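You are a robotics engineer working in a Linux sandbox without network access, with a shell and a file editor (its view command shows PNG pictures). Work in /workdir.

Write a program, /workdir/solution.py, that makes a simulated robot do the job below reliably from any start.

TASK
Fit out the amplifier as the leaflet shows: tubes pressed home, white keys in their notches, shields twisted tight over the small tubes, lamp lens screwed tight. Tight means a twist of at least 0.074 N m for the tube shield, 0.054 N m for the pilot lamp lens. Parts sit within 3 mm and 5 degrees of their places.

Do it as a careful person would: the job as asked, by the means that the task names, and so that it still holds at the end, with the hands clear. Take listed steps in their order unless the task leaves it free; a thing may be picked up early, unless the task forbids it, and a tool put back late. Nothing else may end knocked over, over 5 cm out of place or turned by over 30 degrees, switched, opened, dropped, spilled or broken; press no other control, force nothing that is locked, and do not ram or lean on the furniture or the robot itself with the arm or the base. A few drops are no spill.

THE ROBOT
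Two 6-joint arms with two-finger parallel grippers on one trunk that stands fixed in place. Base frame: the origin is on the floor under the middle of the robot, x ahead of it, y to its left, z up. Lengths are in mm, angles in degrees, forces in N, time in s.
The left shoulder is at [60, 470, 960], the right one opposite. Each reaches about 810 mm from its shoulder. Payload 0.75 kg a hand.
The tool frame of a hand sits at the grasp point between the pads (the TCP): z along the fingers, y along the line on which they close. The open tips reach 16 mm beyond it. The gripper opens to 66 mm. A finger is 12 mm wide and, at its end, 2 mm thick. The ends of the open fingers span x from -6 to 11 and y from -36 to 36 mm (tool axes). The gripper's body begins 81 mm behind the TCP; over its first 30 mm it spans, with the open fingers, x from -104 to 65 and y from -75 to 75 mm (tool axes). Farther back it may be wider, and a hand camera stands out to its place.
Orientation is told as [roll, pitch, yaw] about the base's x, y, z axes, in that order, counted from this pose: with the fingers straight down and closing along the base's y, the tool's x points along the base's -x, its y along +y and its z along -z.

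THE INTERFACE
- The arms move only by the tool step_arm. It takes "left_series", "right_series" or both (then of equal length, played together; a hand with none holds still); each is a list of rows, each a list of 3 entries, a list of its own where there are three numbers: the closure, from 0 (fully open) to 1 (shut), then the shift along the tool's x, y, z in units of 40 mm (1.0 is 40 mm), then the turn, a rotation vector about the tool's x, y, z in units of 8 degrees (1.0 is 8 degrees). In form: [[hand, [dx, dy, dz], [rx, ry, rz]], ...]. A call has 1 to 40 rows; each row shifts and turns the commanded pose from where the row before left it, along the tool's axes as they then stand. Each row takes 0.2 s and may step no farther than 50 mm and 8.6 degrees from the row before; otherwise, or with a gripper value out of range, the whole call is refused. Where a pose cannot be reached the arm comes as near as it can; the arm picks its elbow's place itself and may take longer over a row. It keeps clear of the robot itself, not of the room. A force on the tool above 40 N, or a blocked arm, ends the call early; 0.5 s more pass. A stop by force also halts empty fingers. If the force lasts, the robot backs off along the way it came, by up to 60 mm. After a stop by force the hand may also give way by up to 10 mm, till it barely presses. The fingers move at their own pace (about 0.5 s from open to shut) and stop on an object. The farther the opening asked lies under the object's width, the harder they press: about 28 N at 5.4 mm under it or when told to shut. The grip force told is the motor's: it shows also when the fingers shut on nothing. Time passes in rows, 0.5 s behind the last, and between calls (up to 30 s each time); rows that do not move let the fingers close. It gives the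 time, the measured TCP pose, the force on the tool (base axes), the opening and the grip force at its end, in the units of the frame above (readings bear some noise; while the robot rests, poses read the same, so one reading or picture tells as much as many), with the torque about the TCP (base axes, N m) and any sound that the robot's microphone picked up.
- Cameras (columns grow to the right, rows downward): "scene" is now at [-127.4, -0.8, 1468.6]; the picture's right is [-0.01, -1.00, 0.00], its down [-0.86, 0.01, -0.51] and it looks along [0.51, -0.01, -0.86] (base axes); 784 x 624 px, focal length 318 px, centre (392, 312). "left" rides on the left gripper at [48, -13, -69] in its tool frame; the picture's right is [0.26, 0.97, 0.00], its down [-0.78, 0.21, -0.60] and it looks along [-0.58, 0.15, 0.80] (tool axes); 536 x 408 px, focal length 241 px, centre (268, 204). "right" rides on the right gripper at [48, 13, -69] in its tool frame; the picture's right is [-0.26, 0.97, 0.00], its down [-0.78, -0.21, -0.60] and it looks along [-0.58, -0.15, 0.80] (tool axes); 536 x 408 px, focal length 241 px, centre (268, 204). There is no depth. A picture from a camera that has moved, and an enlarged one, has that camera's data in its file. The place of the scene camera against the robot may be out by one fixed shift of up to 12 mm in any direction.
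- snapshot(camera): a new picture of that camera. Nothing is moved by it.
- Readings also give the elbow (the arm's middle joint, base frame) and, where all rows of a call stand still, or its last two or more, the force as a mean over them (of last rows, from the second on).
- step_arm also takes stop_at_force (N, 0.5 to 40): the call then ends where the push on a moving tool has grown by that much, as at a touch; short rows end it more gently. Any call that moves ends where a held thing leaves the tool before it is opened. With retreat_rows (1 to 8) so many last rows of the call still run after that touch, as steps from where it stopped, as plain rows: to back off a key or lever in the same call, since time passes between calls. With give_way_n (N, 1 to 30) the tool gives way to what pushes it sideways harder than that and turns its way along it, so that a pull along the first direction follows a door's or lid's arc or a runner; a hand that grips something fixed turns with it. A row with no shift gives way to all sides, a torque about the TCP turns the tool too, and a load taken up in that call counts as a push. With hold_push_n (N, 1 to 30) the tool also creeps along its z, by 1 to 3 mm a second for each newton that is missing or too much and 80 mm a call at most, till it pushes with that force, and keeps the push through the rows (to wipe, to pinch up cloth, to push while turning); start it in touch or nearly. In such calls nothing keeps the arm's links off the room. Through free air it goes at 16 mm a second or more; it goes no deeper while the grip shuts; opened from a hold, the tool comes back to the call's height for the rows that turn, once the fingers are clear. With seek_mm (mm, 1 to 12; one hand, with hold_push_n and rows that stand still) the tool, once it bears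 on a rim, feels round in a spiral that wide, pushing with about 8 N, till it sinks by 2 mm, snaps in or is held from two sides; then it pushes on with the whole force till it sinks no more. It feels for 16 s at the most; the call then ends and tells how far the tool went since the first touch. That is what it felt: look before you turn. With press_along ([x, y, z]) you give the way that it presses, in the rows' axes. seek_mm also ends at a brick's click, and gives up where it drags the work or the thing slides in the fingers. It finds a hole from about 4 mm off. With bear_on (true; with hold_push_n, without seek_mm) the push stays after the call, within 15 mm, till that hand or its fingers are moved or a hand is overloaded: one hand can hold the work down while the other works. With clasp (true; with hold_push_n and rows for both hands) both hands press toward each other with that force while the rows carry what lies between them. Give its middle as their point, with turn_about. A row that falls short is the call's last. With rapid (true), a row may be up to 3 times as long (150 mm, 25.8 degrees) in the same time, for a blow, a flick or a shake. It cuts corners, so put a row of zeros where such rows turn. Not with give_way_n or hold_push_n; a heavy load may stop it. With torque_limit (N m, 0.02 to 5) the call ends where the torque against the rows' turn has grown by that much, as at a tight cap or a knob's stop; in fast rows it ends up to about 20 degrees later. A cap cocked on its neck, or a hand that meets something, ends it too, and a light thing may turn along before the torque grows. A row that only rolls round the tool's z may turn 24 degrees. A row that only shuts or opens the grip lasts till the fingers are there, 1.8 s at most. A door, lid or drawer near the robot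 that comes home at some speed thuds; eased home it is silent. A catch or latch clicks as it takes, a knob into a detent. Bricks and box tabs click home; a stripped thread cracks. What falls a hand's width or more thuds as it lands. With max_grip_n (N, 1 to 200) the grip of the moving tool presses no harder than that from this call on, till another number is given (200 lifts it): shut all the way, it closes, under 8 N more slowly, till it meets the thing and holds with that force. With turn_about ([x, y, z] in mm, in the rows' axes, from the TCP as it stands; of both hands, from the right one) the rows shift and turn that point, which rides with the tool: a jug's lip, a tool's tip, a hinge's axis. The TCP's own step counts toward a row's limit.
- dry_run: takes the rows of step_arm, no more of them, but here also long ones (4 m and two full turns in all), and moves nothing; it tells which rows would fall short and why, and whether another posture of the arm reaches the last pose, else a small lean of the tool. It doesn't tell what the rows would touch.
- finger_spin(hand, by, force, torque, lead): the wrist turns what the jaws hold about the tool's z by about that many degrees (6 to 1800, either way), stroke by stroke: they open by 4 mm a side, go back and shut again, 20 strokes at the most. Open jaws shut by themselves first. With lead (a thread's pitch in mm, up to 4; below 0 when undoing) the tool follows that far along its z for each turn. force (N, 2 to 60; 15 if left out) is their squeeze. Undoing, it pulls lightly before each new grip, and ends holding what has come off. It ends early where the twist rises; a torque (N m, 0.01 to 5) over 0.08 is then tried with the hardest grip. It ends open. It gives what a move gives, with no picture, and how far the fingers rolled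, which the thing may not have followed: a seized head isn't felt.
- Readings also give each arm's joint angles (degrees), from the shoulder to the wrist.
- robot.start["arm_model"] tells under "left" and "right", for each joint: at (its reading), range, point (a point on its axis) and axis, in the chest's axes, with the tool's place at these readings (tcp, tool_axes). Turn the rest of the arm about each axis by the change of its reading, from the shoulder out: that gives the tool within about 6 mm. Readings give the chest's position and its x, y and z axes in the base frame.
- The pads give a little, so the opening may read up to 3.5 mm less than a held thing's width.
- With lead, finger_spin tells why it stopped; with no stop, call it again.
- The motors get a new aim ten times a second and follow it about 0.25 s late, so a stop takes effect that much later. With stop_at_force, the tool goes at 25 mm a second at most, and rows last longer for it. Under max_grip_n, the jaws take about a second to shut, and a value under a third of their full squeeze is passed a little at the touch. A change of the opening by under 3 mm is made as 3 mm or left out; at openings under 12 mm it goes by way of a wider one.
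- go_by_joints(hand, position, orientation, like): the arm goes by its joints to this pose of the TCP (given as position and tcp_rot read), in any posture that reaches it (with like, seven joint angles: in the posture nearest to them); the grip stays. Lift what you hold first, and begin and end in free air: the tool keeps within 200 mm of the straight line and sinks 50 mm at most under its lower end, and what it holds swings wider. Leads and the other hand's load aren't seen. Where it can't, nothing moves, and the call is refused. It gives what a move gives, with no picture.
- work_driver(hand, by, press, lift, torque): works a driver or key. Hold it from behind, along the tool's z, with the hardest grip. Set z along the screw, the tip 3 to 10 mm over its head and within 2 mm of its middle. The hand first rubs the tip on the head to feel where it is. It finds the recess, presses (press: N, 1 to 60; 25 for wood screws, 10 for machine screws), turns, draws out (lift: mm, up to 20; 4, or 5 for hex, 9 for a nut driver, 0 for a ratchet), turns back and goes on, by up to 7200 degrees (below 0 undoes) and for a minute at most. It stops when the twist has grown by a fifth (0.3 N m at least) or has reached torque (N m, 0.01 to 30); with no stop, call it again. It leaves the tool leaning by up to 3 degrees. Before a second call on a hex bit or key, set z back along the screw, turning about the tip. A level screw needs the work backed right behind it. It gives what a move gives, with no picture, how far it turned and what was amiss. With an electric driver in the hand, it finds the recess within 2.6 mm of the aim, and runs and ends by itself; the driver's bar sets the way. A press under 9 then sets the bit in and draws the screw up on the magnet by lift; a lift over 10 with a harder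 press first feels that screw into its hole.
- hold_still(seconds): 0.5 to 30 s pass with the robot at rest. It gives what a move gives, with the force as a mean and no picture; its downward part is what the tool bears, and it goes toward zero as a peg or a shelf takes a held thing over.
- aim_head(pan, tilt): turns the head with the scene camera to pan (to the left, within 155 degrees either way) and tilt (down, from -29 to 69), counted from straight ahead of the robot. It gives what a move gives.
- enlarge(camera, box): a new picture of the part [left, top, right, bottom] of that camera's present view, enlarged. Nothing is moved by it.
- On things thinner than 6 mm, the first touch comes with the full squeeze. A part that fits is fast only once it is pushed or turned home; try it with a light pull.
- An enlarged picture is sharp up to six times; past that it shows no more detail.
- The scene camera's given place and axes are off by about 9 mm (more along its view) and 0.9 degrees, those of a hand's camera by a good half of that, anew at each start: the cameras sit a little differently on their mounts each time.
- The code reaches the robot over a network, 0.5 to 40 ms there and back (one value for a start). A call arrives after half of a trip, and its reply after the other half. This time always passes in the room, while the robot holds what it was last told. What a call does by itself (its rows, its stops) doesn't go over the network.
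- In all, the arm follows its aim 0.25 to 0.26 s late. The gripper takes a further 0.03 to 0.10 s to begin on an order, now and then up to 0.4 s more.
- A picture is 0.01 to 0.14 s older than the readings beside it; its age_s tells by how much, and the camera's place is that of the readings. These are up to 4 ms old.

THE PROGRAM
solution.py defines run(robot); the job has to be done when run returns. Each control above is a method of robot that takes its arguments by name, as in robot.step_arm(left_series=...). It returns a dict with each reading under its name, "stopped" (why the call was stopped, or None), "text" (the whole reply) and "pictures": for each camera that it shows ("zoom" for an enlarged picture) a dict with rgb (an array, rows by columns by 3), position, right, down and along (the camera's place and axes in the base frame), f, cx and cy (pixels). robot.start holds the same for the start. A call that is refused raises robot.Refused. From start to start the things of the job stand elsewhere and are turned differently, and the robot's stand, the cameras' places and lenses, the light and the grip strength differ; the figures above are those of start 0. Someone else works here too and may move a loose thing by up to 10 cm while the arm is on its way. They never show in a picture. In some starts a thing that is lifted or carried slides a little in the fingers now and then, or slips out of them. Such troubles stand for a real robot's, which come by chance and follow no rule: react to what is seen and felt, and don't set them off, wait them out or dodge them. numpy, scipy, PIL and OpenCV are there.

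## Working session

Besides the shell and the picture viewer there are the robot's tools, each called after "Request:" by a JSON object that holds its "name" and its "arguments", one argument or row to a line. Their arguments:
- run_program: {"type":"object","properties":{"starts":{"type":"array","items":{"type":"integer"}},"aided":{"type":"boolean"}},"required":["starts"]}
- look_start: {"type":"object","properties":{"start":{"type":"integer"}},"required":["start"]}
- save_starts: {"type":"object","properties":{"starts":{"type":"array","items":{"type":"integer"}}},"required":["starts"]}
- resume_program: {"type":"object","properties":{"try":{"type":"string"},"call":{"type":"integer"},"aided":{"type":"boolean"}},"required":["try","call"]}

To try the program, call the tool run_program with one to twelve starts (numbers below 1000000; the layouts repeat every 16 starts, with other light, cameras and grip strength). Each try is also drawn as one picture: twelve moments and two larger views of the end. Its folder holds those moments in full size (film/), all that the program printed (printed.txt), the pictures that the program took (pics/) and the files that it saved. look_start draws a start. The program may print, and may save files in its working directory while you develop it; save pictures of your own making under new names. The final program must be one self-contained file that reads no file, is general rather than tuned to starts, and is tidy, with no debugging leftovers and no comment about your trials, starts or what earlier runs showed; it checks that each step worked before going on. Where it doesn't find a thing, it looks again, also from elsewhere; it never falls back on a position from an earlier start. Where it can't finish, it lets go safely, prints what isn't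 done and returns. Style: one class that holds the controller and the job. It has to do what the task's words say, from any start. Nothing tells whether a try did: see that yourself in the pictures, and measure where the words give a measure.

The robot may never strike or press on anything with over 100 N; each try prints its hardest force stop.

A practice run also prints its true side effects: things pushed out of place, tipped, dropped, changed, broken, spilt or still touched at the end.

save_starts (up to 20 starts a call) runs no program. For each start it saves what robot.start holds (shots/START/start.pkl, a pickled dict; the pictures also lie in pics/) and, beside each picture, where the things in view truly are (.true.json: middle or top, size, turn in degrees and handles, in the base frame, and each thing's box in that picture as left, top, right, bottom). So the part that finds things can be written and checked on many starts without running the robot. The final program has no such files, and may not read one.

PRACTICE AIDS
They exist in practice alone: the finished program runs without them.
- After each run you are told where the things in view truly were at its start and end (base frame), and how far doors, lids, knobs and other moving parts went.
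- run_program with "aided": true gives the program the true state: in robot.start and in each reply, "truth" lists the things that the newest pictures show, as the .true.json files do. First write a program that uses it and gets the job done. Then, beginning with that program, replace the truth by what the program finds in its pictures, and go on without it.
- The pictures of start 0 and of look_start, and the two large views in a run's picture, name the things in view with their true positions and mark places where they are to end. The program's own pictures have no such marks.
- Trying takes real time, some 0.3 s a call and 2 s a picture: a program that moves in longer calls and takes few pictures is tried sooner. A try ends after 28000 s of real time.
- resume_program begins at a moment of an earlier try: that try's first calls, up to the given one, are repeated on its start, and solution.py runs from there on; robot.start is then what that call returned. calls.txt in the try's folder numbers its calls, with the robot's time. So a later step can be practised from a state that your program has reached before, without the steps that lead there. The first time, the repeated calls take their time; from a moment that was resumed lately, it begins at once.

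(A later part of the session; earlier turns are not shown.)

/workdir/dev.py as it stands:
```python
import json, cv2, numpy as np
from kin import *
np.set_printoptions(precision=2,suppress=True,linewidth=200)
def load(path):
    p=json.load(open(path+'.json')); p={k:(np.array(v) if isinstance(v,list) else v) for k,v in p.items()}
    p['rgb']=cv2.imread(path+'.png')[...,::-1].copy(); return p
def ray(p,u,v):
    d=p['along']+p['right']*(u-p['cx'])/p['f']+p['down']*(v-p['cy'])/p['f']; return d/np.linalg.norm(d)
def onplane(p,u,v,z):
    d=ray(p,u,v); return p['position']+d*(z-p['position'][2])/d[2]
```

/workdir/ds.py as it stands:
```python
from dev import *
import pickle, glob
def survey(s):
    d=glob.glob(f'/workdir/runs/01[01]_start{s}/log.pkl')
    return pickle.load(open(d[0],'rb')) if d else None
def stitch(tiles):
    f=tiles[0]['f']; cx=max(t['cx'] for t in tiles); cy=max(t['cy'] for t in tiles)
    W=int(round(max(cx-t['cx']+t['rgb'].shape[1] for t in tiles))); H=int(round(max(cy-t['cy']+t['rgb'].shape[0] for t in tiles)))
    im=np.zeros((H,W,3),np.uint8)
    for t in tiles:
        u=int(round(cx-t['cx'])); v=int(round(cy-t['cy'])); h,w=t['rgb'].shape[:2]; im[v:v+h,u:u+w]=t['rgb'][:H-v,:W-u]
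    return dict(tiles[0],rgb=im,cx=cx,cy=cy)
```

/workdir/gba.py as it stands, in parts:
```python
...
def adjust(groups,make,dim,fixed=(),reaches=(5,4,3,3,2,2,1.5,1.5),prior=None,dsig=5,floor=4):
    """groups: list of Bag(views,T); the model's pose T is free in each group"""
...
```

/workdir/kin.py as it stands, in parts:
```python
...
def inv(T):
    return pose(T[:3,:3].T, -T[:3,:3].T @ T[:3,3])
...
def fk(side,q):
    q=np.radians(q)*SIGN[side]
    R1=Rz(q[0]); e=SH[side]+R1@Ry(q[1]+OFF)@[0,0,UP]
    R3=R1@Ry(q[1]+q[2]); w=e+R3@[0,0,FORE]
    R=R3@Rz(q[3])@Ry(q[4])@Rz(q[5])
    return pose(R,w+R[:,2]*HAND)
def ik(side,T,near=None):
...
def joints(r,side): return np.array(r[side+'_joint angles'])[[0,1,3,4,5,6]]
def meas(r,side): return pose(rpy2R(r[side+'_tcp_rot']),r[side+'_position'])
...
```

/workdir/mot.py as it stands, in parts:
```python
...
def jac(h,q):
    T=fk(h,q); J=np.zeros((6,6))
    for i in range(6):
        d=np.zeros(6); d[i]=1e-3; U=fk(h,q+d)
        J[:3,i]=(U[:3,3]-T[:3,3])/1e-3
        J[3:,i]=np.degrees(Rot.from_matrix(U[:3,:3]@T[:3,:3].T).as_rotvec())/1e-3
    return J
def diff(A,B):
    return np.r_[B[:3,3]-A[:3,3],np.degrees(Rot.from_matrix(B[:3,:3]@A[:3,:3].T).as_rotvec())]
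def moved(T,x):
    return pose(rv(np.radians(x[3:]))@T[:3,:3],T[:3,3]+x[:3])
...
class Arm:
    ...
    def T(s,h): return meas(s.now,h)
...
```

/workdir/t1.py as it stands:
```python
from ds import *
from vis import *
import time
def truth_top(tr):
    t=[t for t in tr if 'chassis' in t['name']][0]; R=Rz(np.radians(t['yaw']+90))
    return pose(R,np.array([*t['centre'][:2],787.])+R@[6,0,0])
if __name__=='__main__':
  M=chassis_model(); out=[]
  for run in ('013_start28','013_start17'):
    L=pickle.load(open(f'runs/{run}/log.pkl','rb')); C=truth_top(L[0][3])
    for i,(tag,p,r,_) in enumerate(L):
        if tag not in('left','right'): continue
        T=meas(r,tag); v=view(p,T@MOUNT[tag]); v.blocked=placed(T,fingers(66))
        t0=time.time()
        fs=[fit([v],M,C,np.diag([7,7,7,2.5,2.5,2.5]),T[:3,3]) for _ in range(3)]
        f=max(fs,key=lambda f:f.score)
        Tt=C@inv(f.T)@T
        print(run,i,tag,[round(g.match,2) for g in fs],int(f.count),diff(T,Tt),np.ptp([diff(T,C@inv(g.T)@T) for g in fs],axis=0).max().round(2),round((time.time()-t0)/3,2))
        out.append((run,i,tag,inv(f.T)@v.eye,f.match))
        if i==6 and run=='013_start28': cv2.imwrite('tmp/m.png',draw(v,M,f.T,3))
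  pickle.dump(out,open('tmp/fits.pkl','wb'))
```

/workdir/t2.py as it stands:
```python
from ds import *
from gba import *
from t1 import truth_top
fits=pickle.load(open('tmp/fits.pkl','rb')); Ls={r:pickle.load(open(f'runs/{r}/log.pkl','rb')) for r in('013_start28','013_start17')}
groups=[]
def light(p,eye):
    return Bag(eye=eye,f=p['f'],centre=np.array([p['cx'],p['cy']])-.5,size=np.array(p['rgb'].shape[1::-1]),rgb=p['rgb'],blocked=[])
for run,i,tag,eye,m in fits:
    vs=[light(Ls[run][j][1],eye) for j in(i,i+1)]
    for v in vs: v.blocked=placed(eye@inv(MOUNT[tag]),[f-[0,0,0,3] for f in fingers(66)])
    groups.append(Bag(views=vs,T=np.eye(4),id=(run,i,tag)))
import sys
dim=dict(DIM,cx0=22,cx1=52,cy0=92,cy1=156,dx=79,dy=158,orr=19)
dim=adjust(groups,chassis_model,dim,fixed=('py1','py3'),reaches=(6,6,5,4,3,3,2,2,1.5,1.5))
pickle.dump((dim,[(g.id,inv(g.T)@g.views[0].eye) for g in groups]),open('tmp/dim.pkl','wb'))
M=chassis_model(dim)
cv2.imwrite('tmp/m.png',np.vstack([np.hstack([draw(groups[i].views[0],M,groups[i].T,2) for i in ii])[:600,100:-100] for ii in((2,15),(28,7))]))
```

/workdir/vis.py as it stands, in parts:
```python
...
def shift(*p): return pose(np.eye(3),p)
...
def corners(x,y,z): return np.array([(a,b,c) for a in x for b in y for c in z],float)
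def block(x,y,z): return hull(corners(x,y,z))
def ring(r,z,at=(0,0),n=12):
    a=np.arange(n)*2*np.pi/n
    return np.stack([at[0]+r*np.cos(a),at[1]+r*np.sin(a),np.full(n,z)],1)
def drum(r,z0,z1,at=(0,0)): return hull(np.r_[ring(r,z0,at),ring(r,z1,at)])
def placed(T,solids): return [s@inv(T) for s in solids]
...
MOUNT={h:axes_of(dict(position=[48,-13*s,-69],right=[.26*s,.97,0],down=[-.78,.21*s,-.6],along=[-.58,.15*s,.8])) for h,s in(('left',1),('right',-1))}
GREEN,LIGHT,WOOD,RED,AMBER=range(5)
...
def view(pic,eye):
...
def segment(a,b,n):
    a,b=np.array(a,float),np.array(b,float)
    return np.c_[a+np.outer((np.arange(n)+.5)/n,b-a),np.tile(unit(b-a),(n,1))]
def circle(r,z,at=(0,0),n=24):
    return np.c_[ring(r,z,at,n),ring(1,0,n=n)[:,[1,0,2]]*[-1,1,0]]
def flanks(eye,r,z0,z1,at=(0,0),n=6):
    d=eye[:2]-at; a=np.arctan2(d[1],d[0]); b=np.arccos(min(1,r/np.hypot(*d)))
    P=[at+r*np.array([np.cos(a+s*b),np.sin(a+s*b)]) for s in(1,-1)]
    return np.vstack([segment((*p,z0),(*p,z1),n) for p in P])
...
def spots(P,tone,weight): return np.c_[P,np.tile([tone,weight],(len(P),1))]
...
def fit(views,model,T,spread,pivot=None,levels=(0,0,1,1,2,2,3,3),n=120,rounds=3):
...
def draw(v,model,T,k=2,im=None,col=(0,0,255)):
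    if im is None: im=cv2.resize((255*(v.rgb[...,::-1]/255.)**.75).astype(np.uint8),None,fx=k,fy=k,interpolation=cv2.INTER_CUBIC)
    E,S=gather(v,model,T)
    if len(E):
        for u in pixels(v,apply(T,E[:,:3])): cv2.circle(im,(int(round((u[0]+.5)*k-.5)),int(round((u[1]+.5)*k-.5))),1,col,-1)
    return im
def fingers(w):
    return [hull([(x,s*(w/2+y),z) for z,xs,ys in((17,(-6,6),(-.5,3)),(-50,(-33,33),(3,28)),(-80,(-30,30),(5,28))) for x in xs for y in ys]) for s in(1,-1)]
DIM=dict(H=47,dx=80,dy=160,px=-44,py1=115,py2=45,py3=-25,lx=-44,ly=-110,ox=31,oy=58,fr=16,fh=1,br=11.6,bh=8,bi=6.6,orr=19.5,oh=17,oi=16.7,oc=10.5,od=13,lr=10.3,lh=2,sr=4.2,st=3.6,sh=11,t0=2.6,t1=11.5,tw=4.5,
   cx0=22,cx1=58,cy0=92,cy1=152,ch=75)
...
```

View /workdir/tmp/m.png

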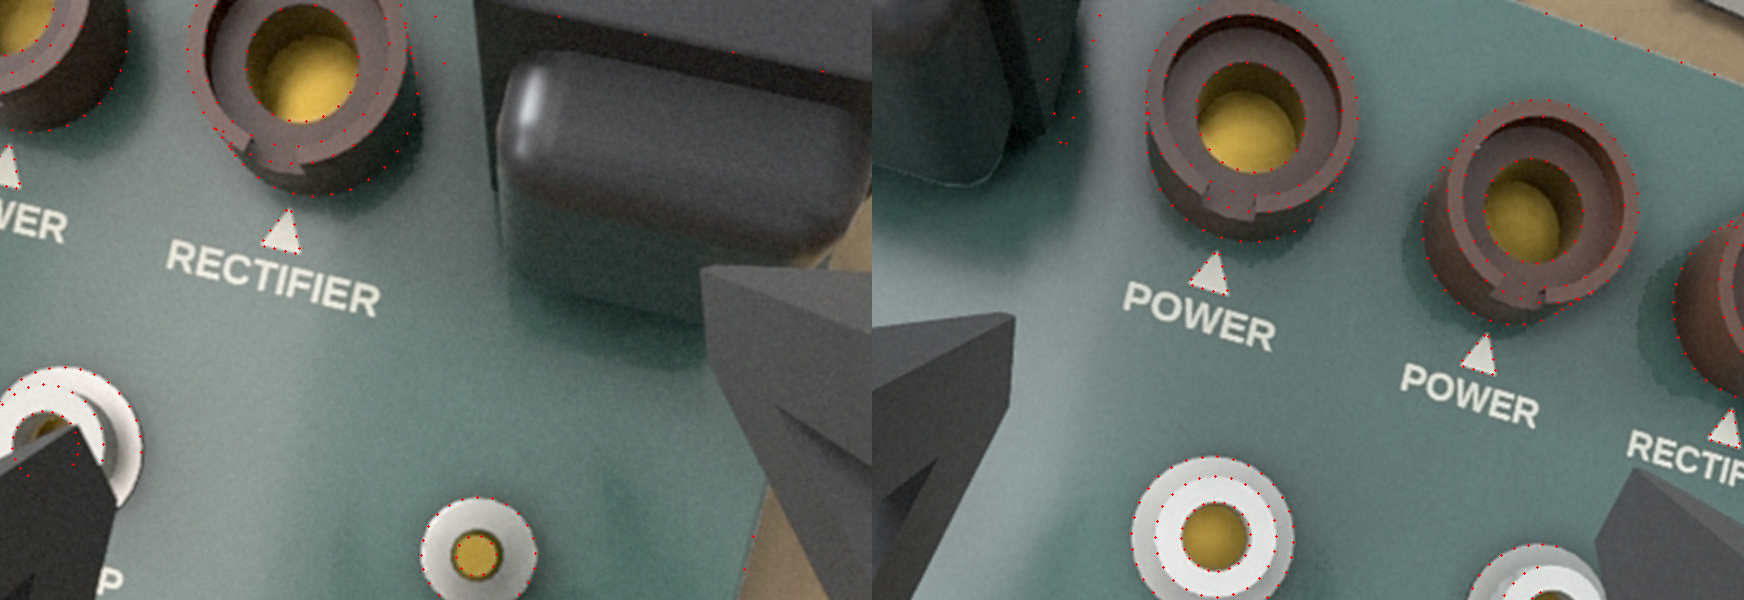

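```bash
cd /workdir && cat > t3.py <<'EOF'
exec(open('t2.py').read().split('import sys')[0])
dim,eyes=pickle.load(open('tmp/dim2.pkl','rb'))
for g,(i,e) in zip(groups,eyes): g.T=g.views[0].eye@inv(e)
def bp(i,u,v,z):
    e=eyes[i][1]; V=groups[i].views[0]; d=e[:3,:3]@np.r_[(np.array([u,v])/2-.25-V.centre)/V.f,1]; return e[:3,3]+d*(z-e[2,3])/d[2]
for z in(66,68,70):
  print(z,[bp(15,u-972,v,z)[:2] for u,v in((1530,118),(1778,172),(1808,40))],[bp(28,u+100,v-600,z)[:2] for u,v in((26,678),(165,797),(232,713),(82,603))],[bp(2,u+100,v,z)[:2] for u,v in((890,272),(908,197))])
print('bell',[bp(2,u+100,v,0)[:2] for u,v in((270,212),(160,185))],[bp(15,u-972,v,60)[:2] for u,v in((1540,215),(1715,235))])
dim.update(cx0=21,cx1=50,cy0=97,cy1=154,ch=68)
dim=adjust(groups,chassis_model,dim,fixed=('py1','py3'),reaches=(3,2,1.5,1.2))
pickle.dump((dim,[(g.id,inv(g.T)@g.views[0].eye) for g in groups]),open('tmp/dim3.pkl','wb'))
EOF
python t3.py
```

```text
66 [array([ 22.63, -96.03]), array([  22.11, -155.86]), array([  51.92, -154.31])] [array([ 22.86, 155.63]), array([21.61, 98.23]), array([51.51, 96.86]), array([ 49.91, 154.55])] [array([ 26.86, -95.89]), array([ 51.83, -96.36])]
68 [array([ 21.63, -96.37]), array([  21.12, -155.21]), array([  50.43, -153.69])] [array([ 23., 153.]), array([21.77, 96.51]), array([51.21, 95.16]), array([ 49.63, 151.93])] [array([ 25.6 , -93.51]), array([ 50.18, -93.97])]
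70 [array([ 20.62, -96.72]), array([  20.12, -154.57]), array([  48.94, -153.07])] [array([ 23.15, 150.36]), array([21.94, 94.79]), array([50.9 , 93.46]), array([ 49.35, 149.32])] [array([ 24.33, -91.12]), array([ 48.52, -91.58])]
bell [array([  8.81, 105.25]), array([  6.5, 144.9])] [array([   2.71, -103.44]), array([   7.24, -147.23])]
3 median [0.14 0.17 0.25 0.29]
2 median [0.13 0.17 0.24 0.3 ]
1.5 median [0.13 0.16 0.23 0.3 ]
1.2 median [0.13 0.16 0.22 0.29]
H=50.28(±0.3), dx=79.11, dy=159.35, px=-45.55, py2=45.01, lx=-45.57, ly=-109.97, ox=32.48, oy=58.02, fr=16.03, fh=2.18, br=11.55, bh=9.24, bi=6.56, orr=19.47, oh=16.81, oi=16.43, oc=10.28, od=11.83, lr=10.84, lh=3.76, sr=4.20(±5.0), st=3.60, sh=12.26, t0=2.15, t1=10.72, tw=4.23, cx0=21.85, cx1=51.36, cy0=95.33, cy1=154.61, ch=67.71
```

```bash
cd /workdir && cat > t4.py <<'EOF'
from ds import *
from vis import *
from mot import *
from t1 import truth_top
dim,eyes=pickle.load(open('tmp/dim3.pkl','rb')); Ls={r:pickle.load(open(f'runs/{r}/log.pkl','rb')) for r in('013_start28','013_start17')}
D={}
for (run,i,h),e in eyes:
    L=Ls[run]; C=truth_top(L[0][3])@shift(-.45,0,8); r=L[i][2]; T=meas(r,h); q=ik(h,T,joints(r,h))
    D.setdefault((run,h),[]).append((q,T,diff(T,C@e@inv(MOUNT[h])),i))
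pickle.dump(D,open('tmp/armerr.pkl','wb'))
def design(h,q,T,what):
    J=jac(h,q); R=T[:3,:3]; Z=np.zeros((3,3)); cols=[]; sd=[]
    sk=lambda p:np.array([[0,-p[2],p[1]],[p[2],0,-p[0]],[-p[1],p[0],0]])
    if 'j' in what: cols.append(J); sd+=[2]*6
    if 'm' in what: cols.append(np.block([[R,Z],[Z,R]])); sd+=[4]*3+[2]*3
    if 'b' in what: cols.append(np.block([[np.eye(3),-sk(T[:3,3]-[530,0,795])*np.pi/180],[Z,np.eye(3)]])); sd+=[2,2,2,.3,.3,.5]
    if 'g' in what: cols.append(J*(-J[2]/5)); sd+=[1]*6
    return np.hstack(cols),np.array(sd,float)
if __name__=='__main__':
  W=np.array([1,1,1,5,5,5.])
  for what in('j','m','mb','jm','jmb','jmbg'):
    for (run,h),rows_ in D.items():
        A=[design(h,q,T,what)[0]*W[:,None] for q,T,e,i in rows_]; sd=design(h,*rows_[0][:2],what)[1]; y=[e*W for q,T,e,i in rows_]
        sol=lambda ks:np.linalg.solve(sum(A[k].T@A[k] for k in ks)+np.diag(1/sd**2),sum(A[k].T@y[k] for k in ks))
        n=len(A); x=sol(range(n)); loo=np.array([(y[k]-A[k]@sol([j for j in range(n) if j!=k]))/W for k in range(n)])
        print(what,run[4:],h,'loo rms',np.sqrt((loo**2).mean(0)),'x',x[:12] if what in('jm',) else '')
EOF
python t4.py
```

```text
j start28 left loo rms [2.38 1.74 1.11 0.1  0.14 0.1 ] x 
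j start28 right loo rms [3.84 4.89 3.35 0.44 0.41 0.17] x 
j start17 left loo rms [2.82 2.71 1.76 0.3  0.52 0.27] x 
j start17 right loo rms [3.25 2.92 1.14 0.45 0.48 0.27] x 
m start28 left loo rms [1.73 2.69 2.43 1.5  0.67 1.07] x 
m start28 right loo rms [3.03 4.95 4.32 1.9  2.15 0.84] x 
m start17 left loo rms [1.88 2.12 2.16 1.25 0.92 0.77] x 
m start17 right loo rms [1.52 2.4  1.02 0.31 0.95 0.2 ] x 
mb start28 left loo rms [1.41 2.14 1.97 0.56 0.33 0.99] x 
mb start28 right loo rms [1.89 2.11 4.59 0.46 0.51 0.54] x 
mb start17 left loo rms [1.1  0.85 2.18 0.25 0.53 0.75] x 
mb start17 right loo rms [0.99 0.58 0.92 0.22 0.18 0.19] x 
jm start28 left loo rms [0.8  0.87 0.63 0.14 0.16 0.06] x [-0.18 -0.7   1.06  1.24 -1.73 -1.05  2.52 -1.44 -6.47  0.09 -0.03  1.05]
jm start28 right loo rms [1.33 1.08 1.07 0.29 0.23 0.19] x [ 1.12  1.15 -1.3  -3.53  0.79  0.54 -1.11  3.63 -8.92 -0.19  0.39  0.54]
jm start17 left loo rms [1.2  0.74 1.03 0.18 0.32 0.2 ] x [ -0.02   0.88  -1.45  -0.58   1.99   0.19   4.78   0.61 -10.03  -0.16  -0.25  -0.19]
jm start17 right loo rms [0.57 0.64 0.49 0.17 0.19 0.12] x [-0.48  0.36 -0.25  0.87  0.34 -0.94  1.57 -4.   -5.66  0.53  0.27 -0.94]
jmb start28 left loo rms [0.37 0.22 0.3  0.1  0.13 0.05] x 
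jmb start28 right loo rms [0.61 0.47 0.35 0.2  0.21 0.07] x 
jmb start17 left loo rms [0.49 0.21 0.25 0.06 0.1  0.05] x 
jmb start17 right loo rms [0.19 0.21 0.26 0.13 0.14 0.07] x 
jmbg start28 left loo rms [0.36 0.2  0.34 0.1  0.13 0.06] x 
jmbg start28 right loo rms [0.58 0.53 0.42 0.18 0.23 0.07] x 
jmbg start17 left loo rms [0.5  0.23 0.26 0.06 0.09 0.05] x 
jmbg start17 right loo rms [0.22 0.22 0.29 0.11 0.14 0.06] x 
```

```bash
cd /workdir && cat >> vis.py <<'EOF'
FDIM=dict(a=4.8,t=1.5,bx=-18,by=4,cx=16,cy=22,dx=16,dy=4)
def finger_model(d=FDIM,w=66):
    d=Bag(**d)
    E=np.vstack([segment((a[0],s*(w/2+a[1]),a[2]),(b[0],s*(w/2+b[1]),b[2]),n) for s in(1,-1) for a,b,n in
       (((-d.a,0,16),(d.a,0,16),14),((-d.a,0,16),(d.bx,d.by,-24),30),((d.a,d.t,16),(d.cx,d.cy,-24),30),((d.a,0,16),(d.dx,d.dy,-24),12))])
    return Bag(marks=lambda eye:(E,np.zeros((0,5))),opaque=[])
EOF
cat > t5.py <<'EOF'
from ds import *
from gba import *
groups=[]
M=finger_model()
for s in list(range(16,30))+[31]:
    L=survey(s)
    for h in('left','right'):
        ps=[p for t,p,_,_ in L if t==h]
        if not ps: continue
        vs=[view(p,MOUNT[h]) for p in ps]
        f=max([fit(vs,M,np.eye(4),np.diag([4,4,4,.4,.4,.4]),MOUNT[h][:3,3],levels=(0,1,1,2)) for _ in range(2)],key=lambda f:f.score)
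        for v in vs: del v.edges,v.tones
        groups.append(Bag(views=vs,T=f.T,T0=np.eye(4),id=(s,h)))
dim=adjust(groups,finger_model,FDIM,reaches=(10,8,6,4,3,2,2,1.5,1.5),prior=np.array([3,3,3,.3,.3,.3]))
X=np.array([diff(np.eye(4),g.T) for g in groups]); 
for h in('left','right'):
    Y=X[[g.id[1]==h for g in groups]]; print(h,Y.mean(0),Y.std(0))
M=finger_model(dim)
pickle.dump((dim,[(g.id,g.T) for g in groups]),open('tmp/fdim.pkl','wb'))
cv2.imwrite('tmp/m.png',np.hstack([draw(groups[i].views[0],M,groups[i].T,2)[100:700,100:-100] for i in (2,7)]))
EOF
python t5.py
```

```text
10 median [0.24 0.32 0.53 0.76]
8 median [0.16 0.23 0.36 0.48]
6 median [0.14 0.17 0.27 0.39]
4 median [0.11 0.13 0.19 0.26]
3 median [0.1  0.12 0.17 0.21]
2 median [0.1  0.12 0.17 0.2 ]
2 median [0.1  0.12 0.17 0.2 ]
1.5 median [0.1  0.12 0.17 0.19]
1.5 median [0.09 0.11 0.16 0.18]
a=5.05, t=1.67, bx=-18.17(±0.2), by=3.45, cx=13.08, cy=19.20(±0.2), dx=12.64, dy=4.45(±0.1)
left [ 2.08 -0.72  2.77 -0.02  0.02 -0.19] [2.61 2.04 4.74 0.33 0.23 0.28]
right [ 2.98  0.82  1.46 -0.17  0.01  0.15] [4.47 2.83 4.59 0.26 0.37 0.46]
```

View /workdir/tmp/m.png

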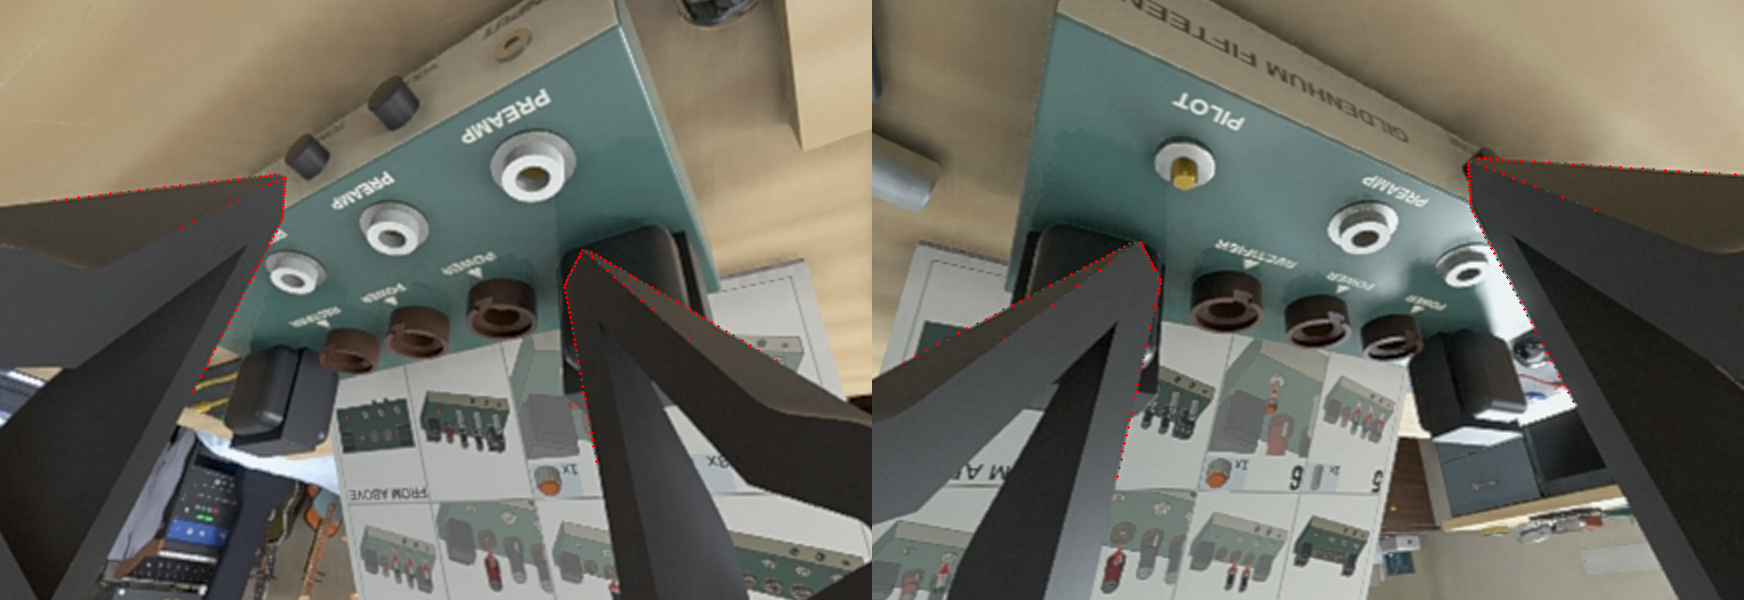

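```bash
cd /workdir && sed -i 's/^FDIM=.*/FDIM=dict(a=5.05,t=1.67,bx=-18.2,by=3.45,cx=13.1,cy=19.2,dx=12.6,dy=4.45)/' vis.py && cat > t6.py <<'EOF'
from ds import *
from vis import *
from t1 import truth_top
from scipy.optimize import least_squares
dim,eyes=pickle.load(open('tmp/dim3.pkl','rb')); Ls={r:pickle.load(open(f'runs/{r}/log.pkl','rb')) for r in('013_start28','013_start17')}
M=finger_model()
for run,L in Ls.items():
  for h in('left','right'):
    vs=[view(p,MOUNT[h]) for t,p,_,_ in L if t==h][:12]
    fs=[fit(vs[k::4],M,np.eye(4),np.diag([4,4,4,.4,.4,.4]),MOUNT[h][:3,3],levels=(0,1,1,2,2,3,3,3)) for k in range(4)]
    X=np.array([diff(np.eye(4),f.T) for f in fs]); print(run,h,'mount',X.mean(0),X.std(0))
    mount=inv(moved(np.eye(4),X.mean(0)))@MOUNT[h]
    C=truth_top(L[0][3])@shift(-.45,0,8); obs=[]
    for (rn,i,hh),e in eyes:
        if rn==run and hh==h: r=L[i][2]; obs.append((ik(h,meas(r,h),joints(r,h)),C@e@inv(mount)))
    W=np.array([3,3,3,8,8,8.]); P0=shift(530,0,795)
    def res(x): return np.concatenate([diff(moved(P0,x[12:])@inv(P0)@fk(h,q+x[:6])@moved(np.eye(4),x[6:12]),T)*W for q,T in obs]+[x/np.r_[[2]*6,4,4,4,1,1,1,3,3,8,.3,.3,.5]])
    s=least_squares(res,np.zeros(18)); print('  j',s.x[:6],'m',s.x[6:12],'b',s.x[12:],'rms',np.sqrt((s.fun[:-18].reshape(-1,6)**2).mean(0))/W)
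    print('  sd',np.sqrt(np.diag(np.linalg.inv(s.jac.T@s.jac))))
EOF
python t6.py
```

```text
013_start28 left mount [ 0.81  1.38  5.52 -0.27  0.07 -0.29] [0.02 0.03 0.08 0.06 0.06 0.08]
  j [-0.16  0.41 -0.    1.07 -1.67 -1.63] m [ 3.47 -0.23 -0.59 -0.2  -0.    0.41] b [-2.65  1.71  5.28 -0.38  0.08  0.22] rms [0.22 0.08 0.2  0.08 0.11 0.05]
  sd [0.23 0.23 0.1  0.05 0.04 0.9  0.16 0.12 0.38 0.05 0.04 0.89 1.92 1.93 2.32 0.14 0.14 0.24]
013_start28 right mount [ 5.79 -3.18  7.14  0.34 -0.48  0.59] [0.02 0.02 0.02 0.04 0.04 0.04]
  j [ 1.01  0.35 -0.14 -3.26  0.55  1.31] m [ 3.64  0.18 -0.62  0.24  0.07  0.33] b [ 2.42  2.63  0.02 -0.34 -0.14  0.01] rms [0.39 0.2  0.23 0.18 0.18 0.07]
  sd [0.23 0.23 0.11 0.06 0.05 0.9  0.15 0.14 0.32 0.04 0.04 0.89 1.94 1.93 2.38 0.14 0.14 0.23]
013_start17 left mount [-1.07 -0.35  9.61 -0.2   0.11 -0.14] [0.03 0.01 0.03 0.05 0.09 0.03]
  j [ 0.15  0.48 -0.46 -1.01  1.68  0.75] m [ 3.36 -0.22 -0.36 -0.16  0.04 -0.19] b [ 2.65 -2.15  1.95 -0.23  0.3  -0.13] rms [0.24 0.15 0.17 0.05 0.07 0.04]
  sd [0.23 0.24 0.13 0.06 0.06 0.9  0.16 0.13 0.46 0.05 0.04 0.89 1.95 1.94 2.47 0.15 0.14 0.24]
013_start17 right mount [ 2.26  3.99  4.13 -0.44 -0.28  0.57] [0.01 0.02 0.06 0.03 0.02 0.01]
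  j [-0.43  0.35  0.19  0.96  0.23 -0.9 ] m [ 3.52  0.07 -0.14  0.04  0.03 -0.23] b [ 1.68  0.9   4.08  0.03 -0.21  0.15] rms [0.14 0.15 0.21 0.1  0.1  0.06]
  sd [0.23 0.23 0.1  0.07 0.04 0.9  0.13 0.12 0.27 0.04 0.04 0.89 1.93 1.92 2.41 0.14 0.16 0.23]
```

```bash
cd /workdir && python - <<'EOF'
s=open('vis.py').read()
i=s.index('DIM=dict(H=47'); j=s.index('FDIM=')
s=s[:i]+'''PREAMP=[(-46,115),(-46,45),(-46,-25)]; OCTAL=[(32,58),(32,0),(32,-58)]; PILOT=(-46,-110)
def chassis_model():
    opaque=[block((-80,80),(-160,160),(-55,0))]+[block((21,51),(s*95,s*155),(0,68)) for s in(1,-1)]+[block((2,70),(s*99,s*151),(0,63)) for s in(1,-1)]
    opaque+=[drum(11.5,0,9.2,p) for p in PREAMP]+[drum(19.5,0,12,p) for p in OCTAL]+[drum(4.2,0,12.2,PILOT)]
    fixed=[segment((x,-159,0),(x,159,0),30) for x in(-79.6,78.7)]+[segment((-79,y,0),(79,y,0),16) for y in(-159.3,159.3)]
    for p in PREAMP: fixed+=[circle(16,2.1,p,32),circle(11.55,9.2,p),circle(6.55,9.2,p,20)]
    for p in OCTAL:
        A,B,C=(10.25,p[1],0),(1.7,p[1]+4.2,0),(1.7,p[1]-4.2,0)
        fixed+=[circle(19.5,0,p,24),circle(19.5,16.8,p,32),circle(16.4,16.8,p),circle(10.3,11.8,p,20),segment(A,B,5),segment(B,C,5),segment(C,A,5)]
    fixed+=[circle(10.85,3.75,PILOT),circle(3.6,12.2,PILOT,10)]
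    G=corners(np.arange(-72,80,12),np.arange(-150,151,12),[0])
    G=G[np.min([np.hypot(*(G[:,:2]-p).T) for p in PREAMP+OCTAL+[PILOT]],0)>22]
    S=np.vstack([spots(G,GREEN,.2),spots(corners((-88,88),np.arange(-150,151,12),[0]),GREEN,-.2),spots(corners(np.arange(-72,80,12),(-168,168),[0]),GREEN,-.2)]
      +[spots(ring(9,9.2,p),LIGHT,.5) for p in PREAMP]+[spots(ring(r,16.8,p),GREEN,-.3) for p in OCTAL for r in(8,16)]+[spots(ring(7,4,PILOT),GREEN,-.3)])
    def marks(eye):
        return np.vstack(fixed+[flanks(eye,19.5,0,16.8,p,3) for p in OCTAL]),S
    return Bag(marks=marks,opaque=opaque)
'''+s[j:]
open('vis.py','w').write(s)
EOF
cat > t1b.py <<'EOF'
from ds import *
from vis import *
from t1 import truth_top
import time,sys
dim,eyes=pickle.load(open('tmp/dim3.pkl','rb')); Ls={r:pickle.load(open(f'runs/{r}/log.pkl','rb')) for r in('013_start28','013_start17')}
M=chassis_model()
for levels,n,rounds in (((0,0,1,1,2,2,3,3),120,3),((0,1,1,2,2,3,3,3),120,4),((0,1,2,2,3,3),240,4)):
  E=[];t0=time.time()
  for (run,i,h),e in eyes:
    L=Ls[run]; C=truth_top(L[0][3])@shift(0,0,8); tag,p,r,_=L[i]
    T=meas(r,h); v=view(p,T@MOUNT[h]); v.blocked=placed(T,fingers(66))
    f=fit([v],M,C,np.diag([8,8,8,2.5,2.5,2.5]),T[:3,3],levels=levels,n=n,rounds=rounds)
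    A=inv(f.T)@T; B=shift(-.45,0,0)@e@inv(MOUNT[h])
    E.append(np.r_[diff(A,B),f.match,f.count])
  E=np.array(E); print(levels,'median',np.median(np.abs(E),0),'90%',np.percentile(np.abs(E),90,axis=0),'max',np.abs(E).max(0),'min match',E[:,6].min(),(time.time()-t0)/len(E))
EOF
python t1b.py
```

```text
(0, 0, 1, 1, 2, 2, 3, 3) median [  0.15   0.13   0.25   0.09   0.1    0.02   0.71 573.8 ] 90% [  0.34   0.5    0.45   0.3    0.22   0.08   0.73 686.66] max [  0.6    0.98   0.87   0.58   0.31   0.16   0.78 729.5 ] min match 0.6210980279750734 0.13646791631525212
(0, 1, 1, 2, 2, 3, 3, 3) median [  0.14   0.1    0.21   0.1    0.08   0.02   0.71 573.6 ] 90% [  0.37   0.45   0.45   0.25   0.24   0.07   0.73 686.66] max [  0.49   1.04   1.02   0.65   0.41   0.13   0.78 729.5 ] min match 0.621204083991491 0.1609869436784224
(0, 1, 2, 2, 3, 3) median [  0.12   0.1    0.22   0.07   0.1    0.02   0.71 573.6 ] 90% [  0.31   0.46   0.45   0.25   0.19   0.08   0.73 686.54] max [  0.43   1.09   0.94   0.65   0.26   0.2    0.78 729.5 ] min match 0.620947377951004 0.21396021409468216
```

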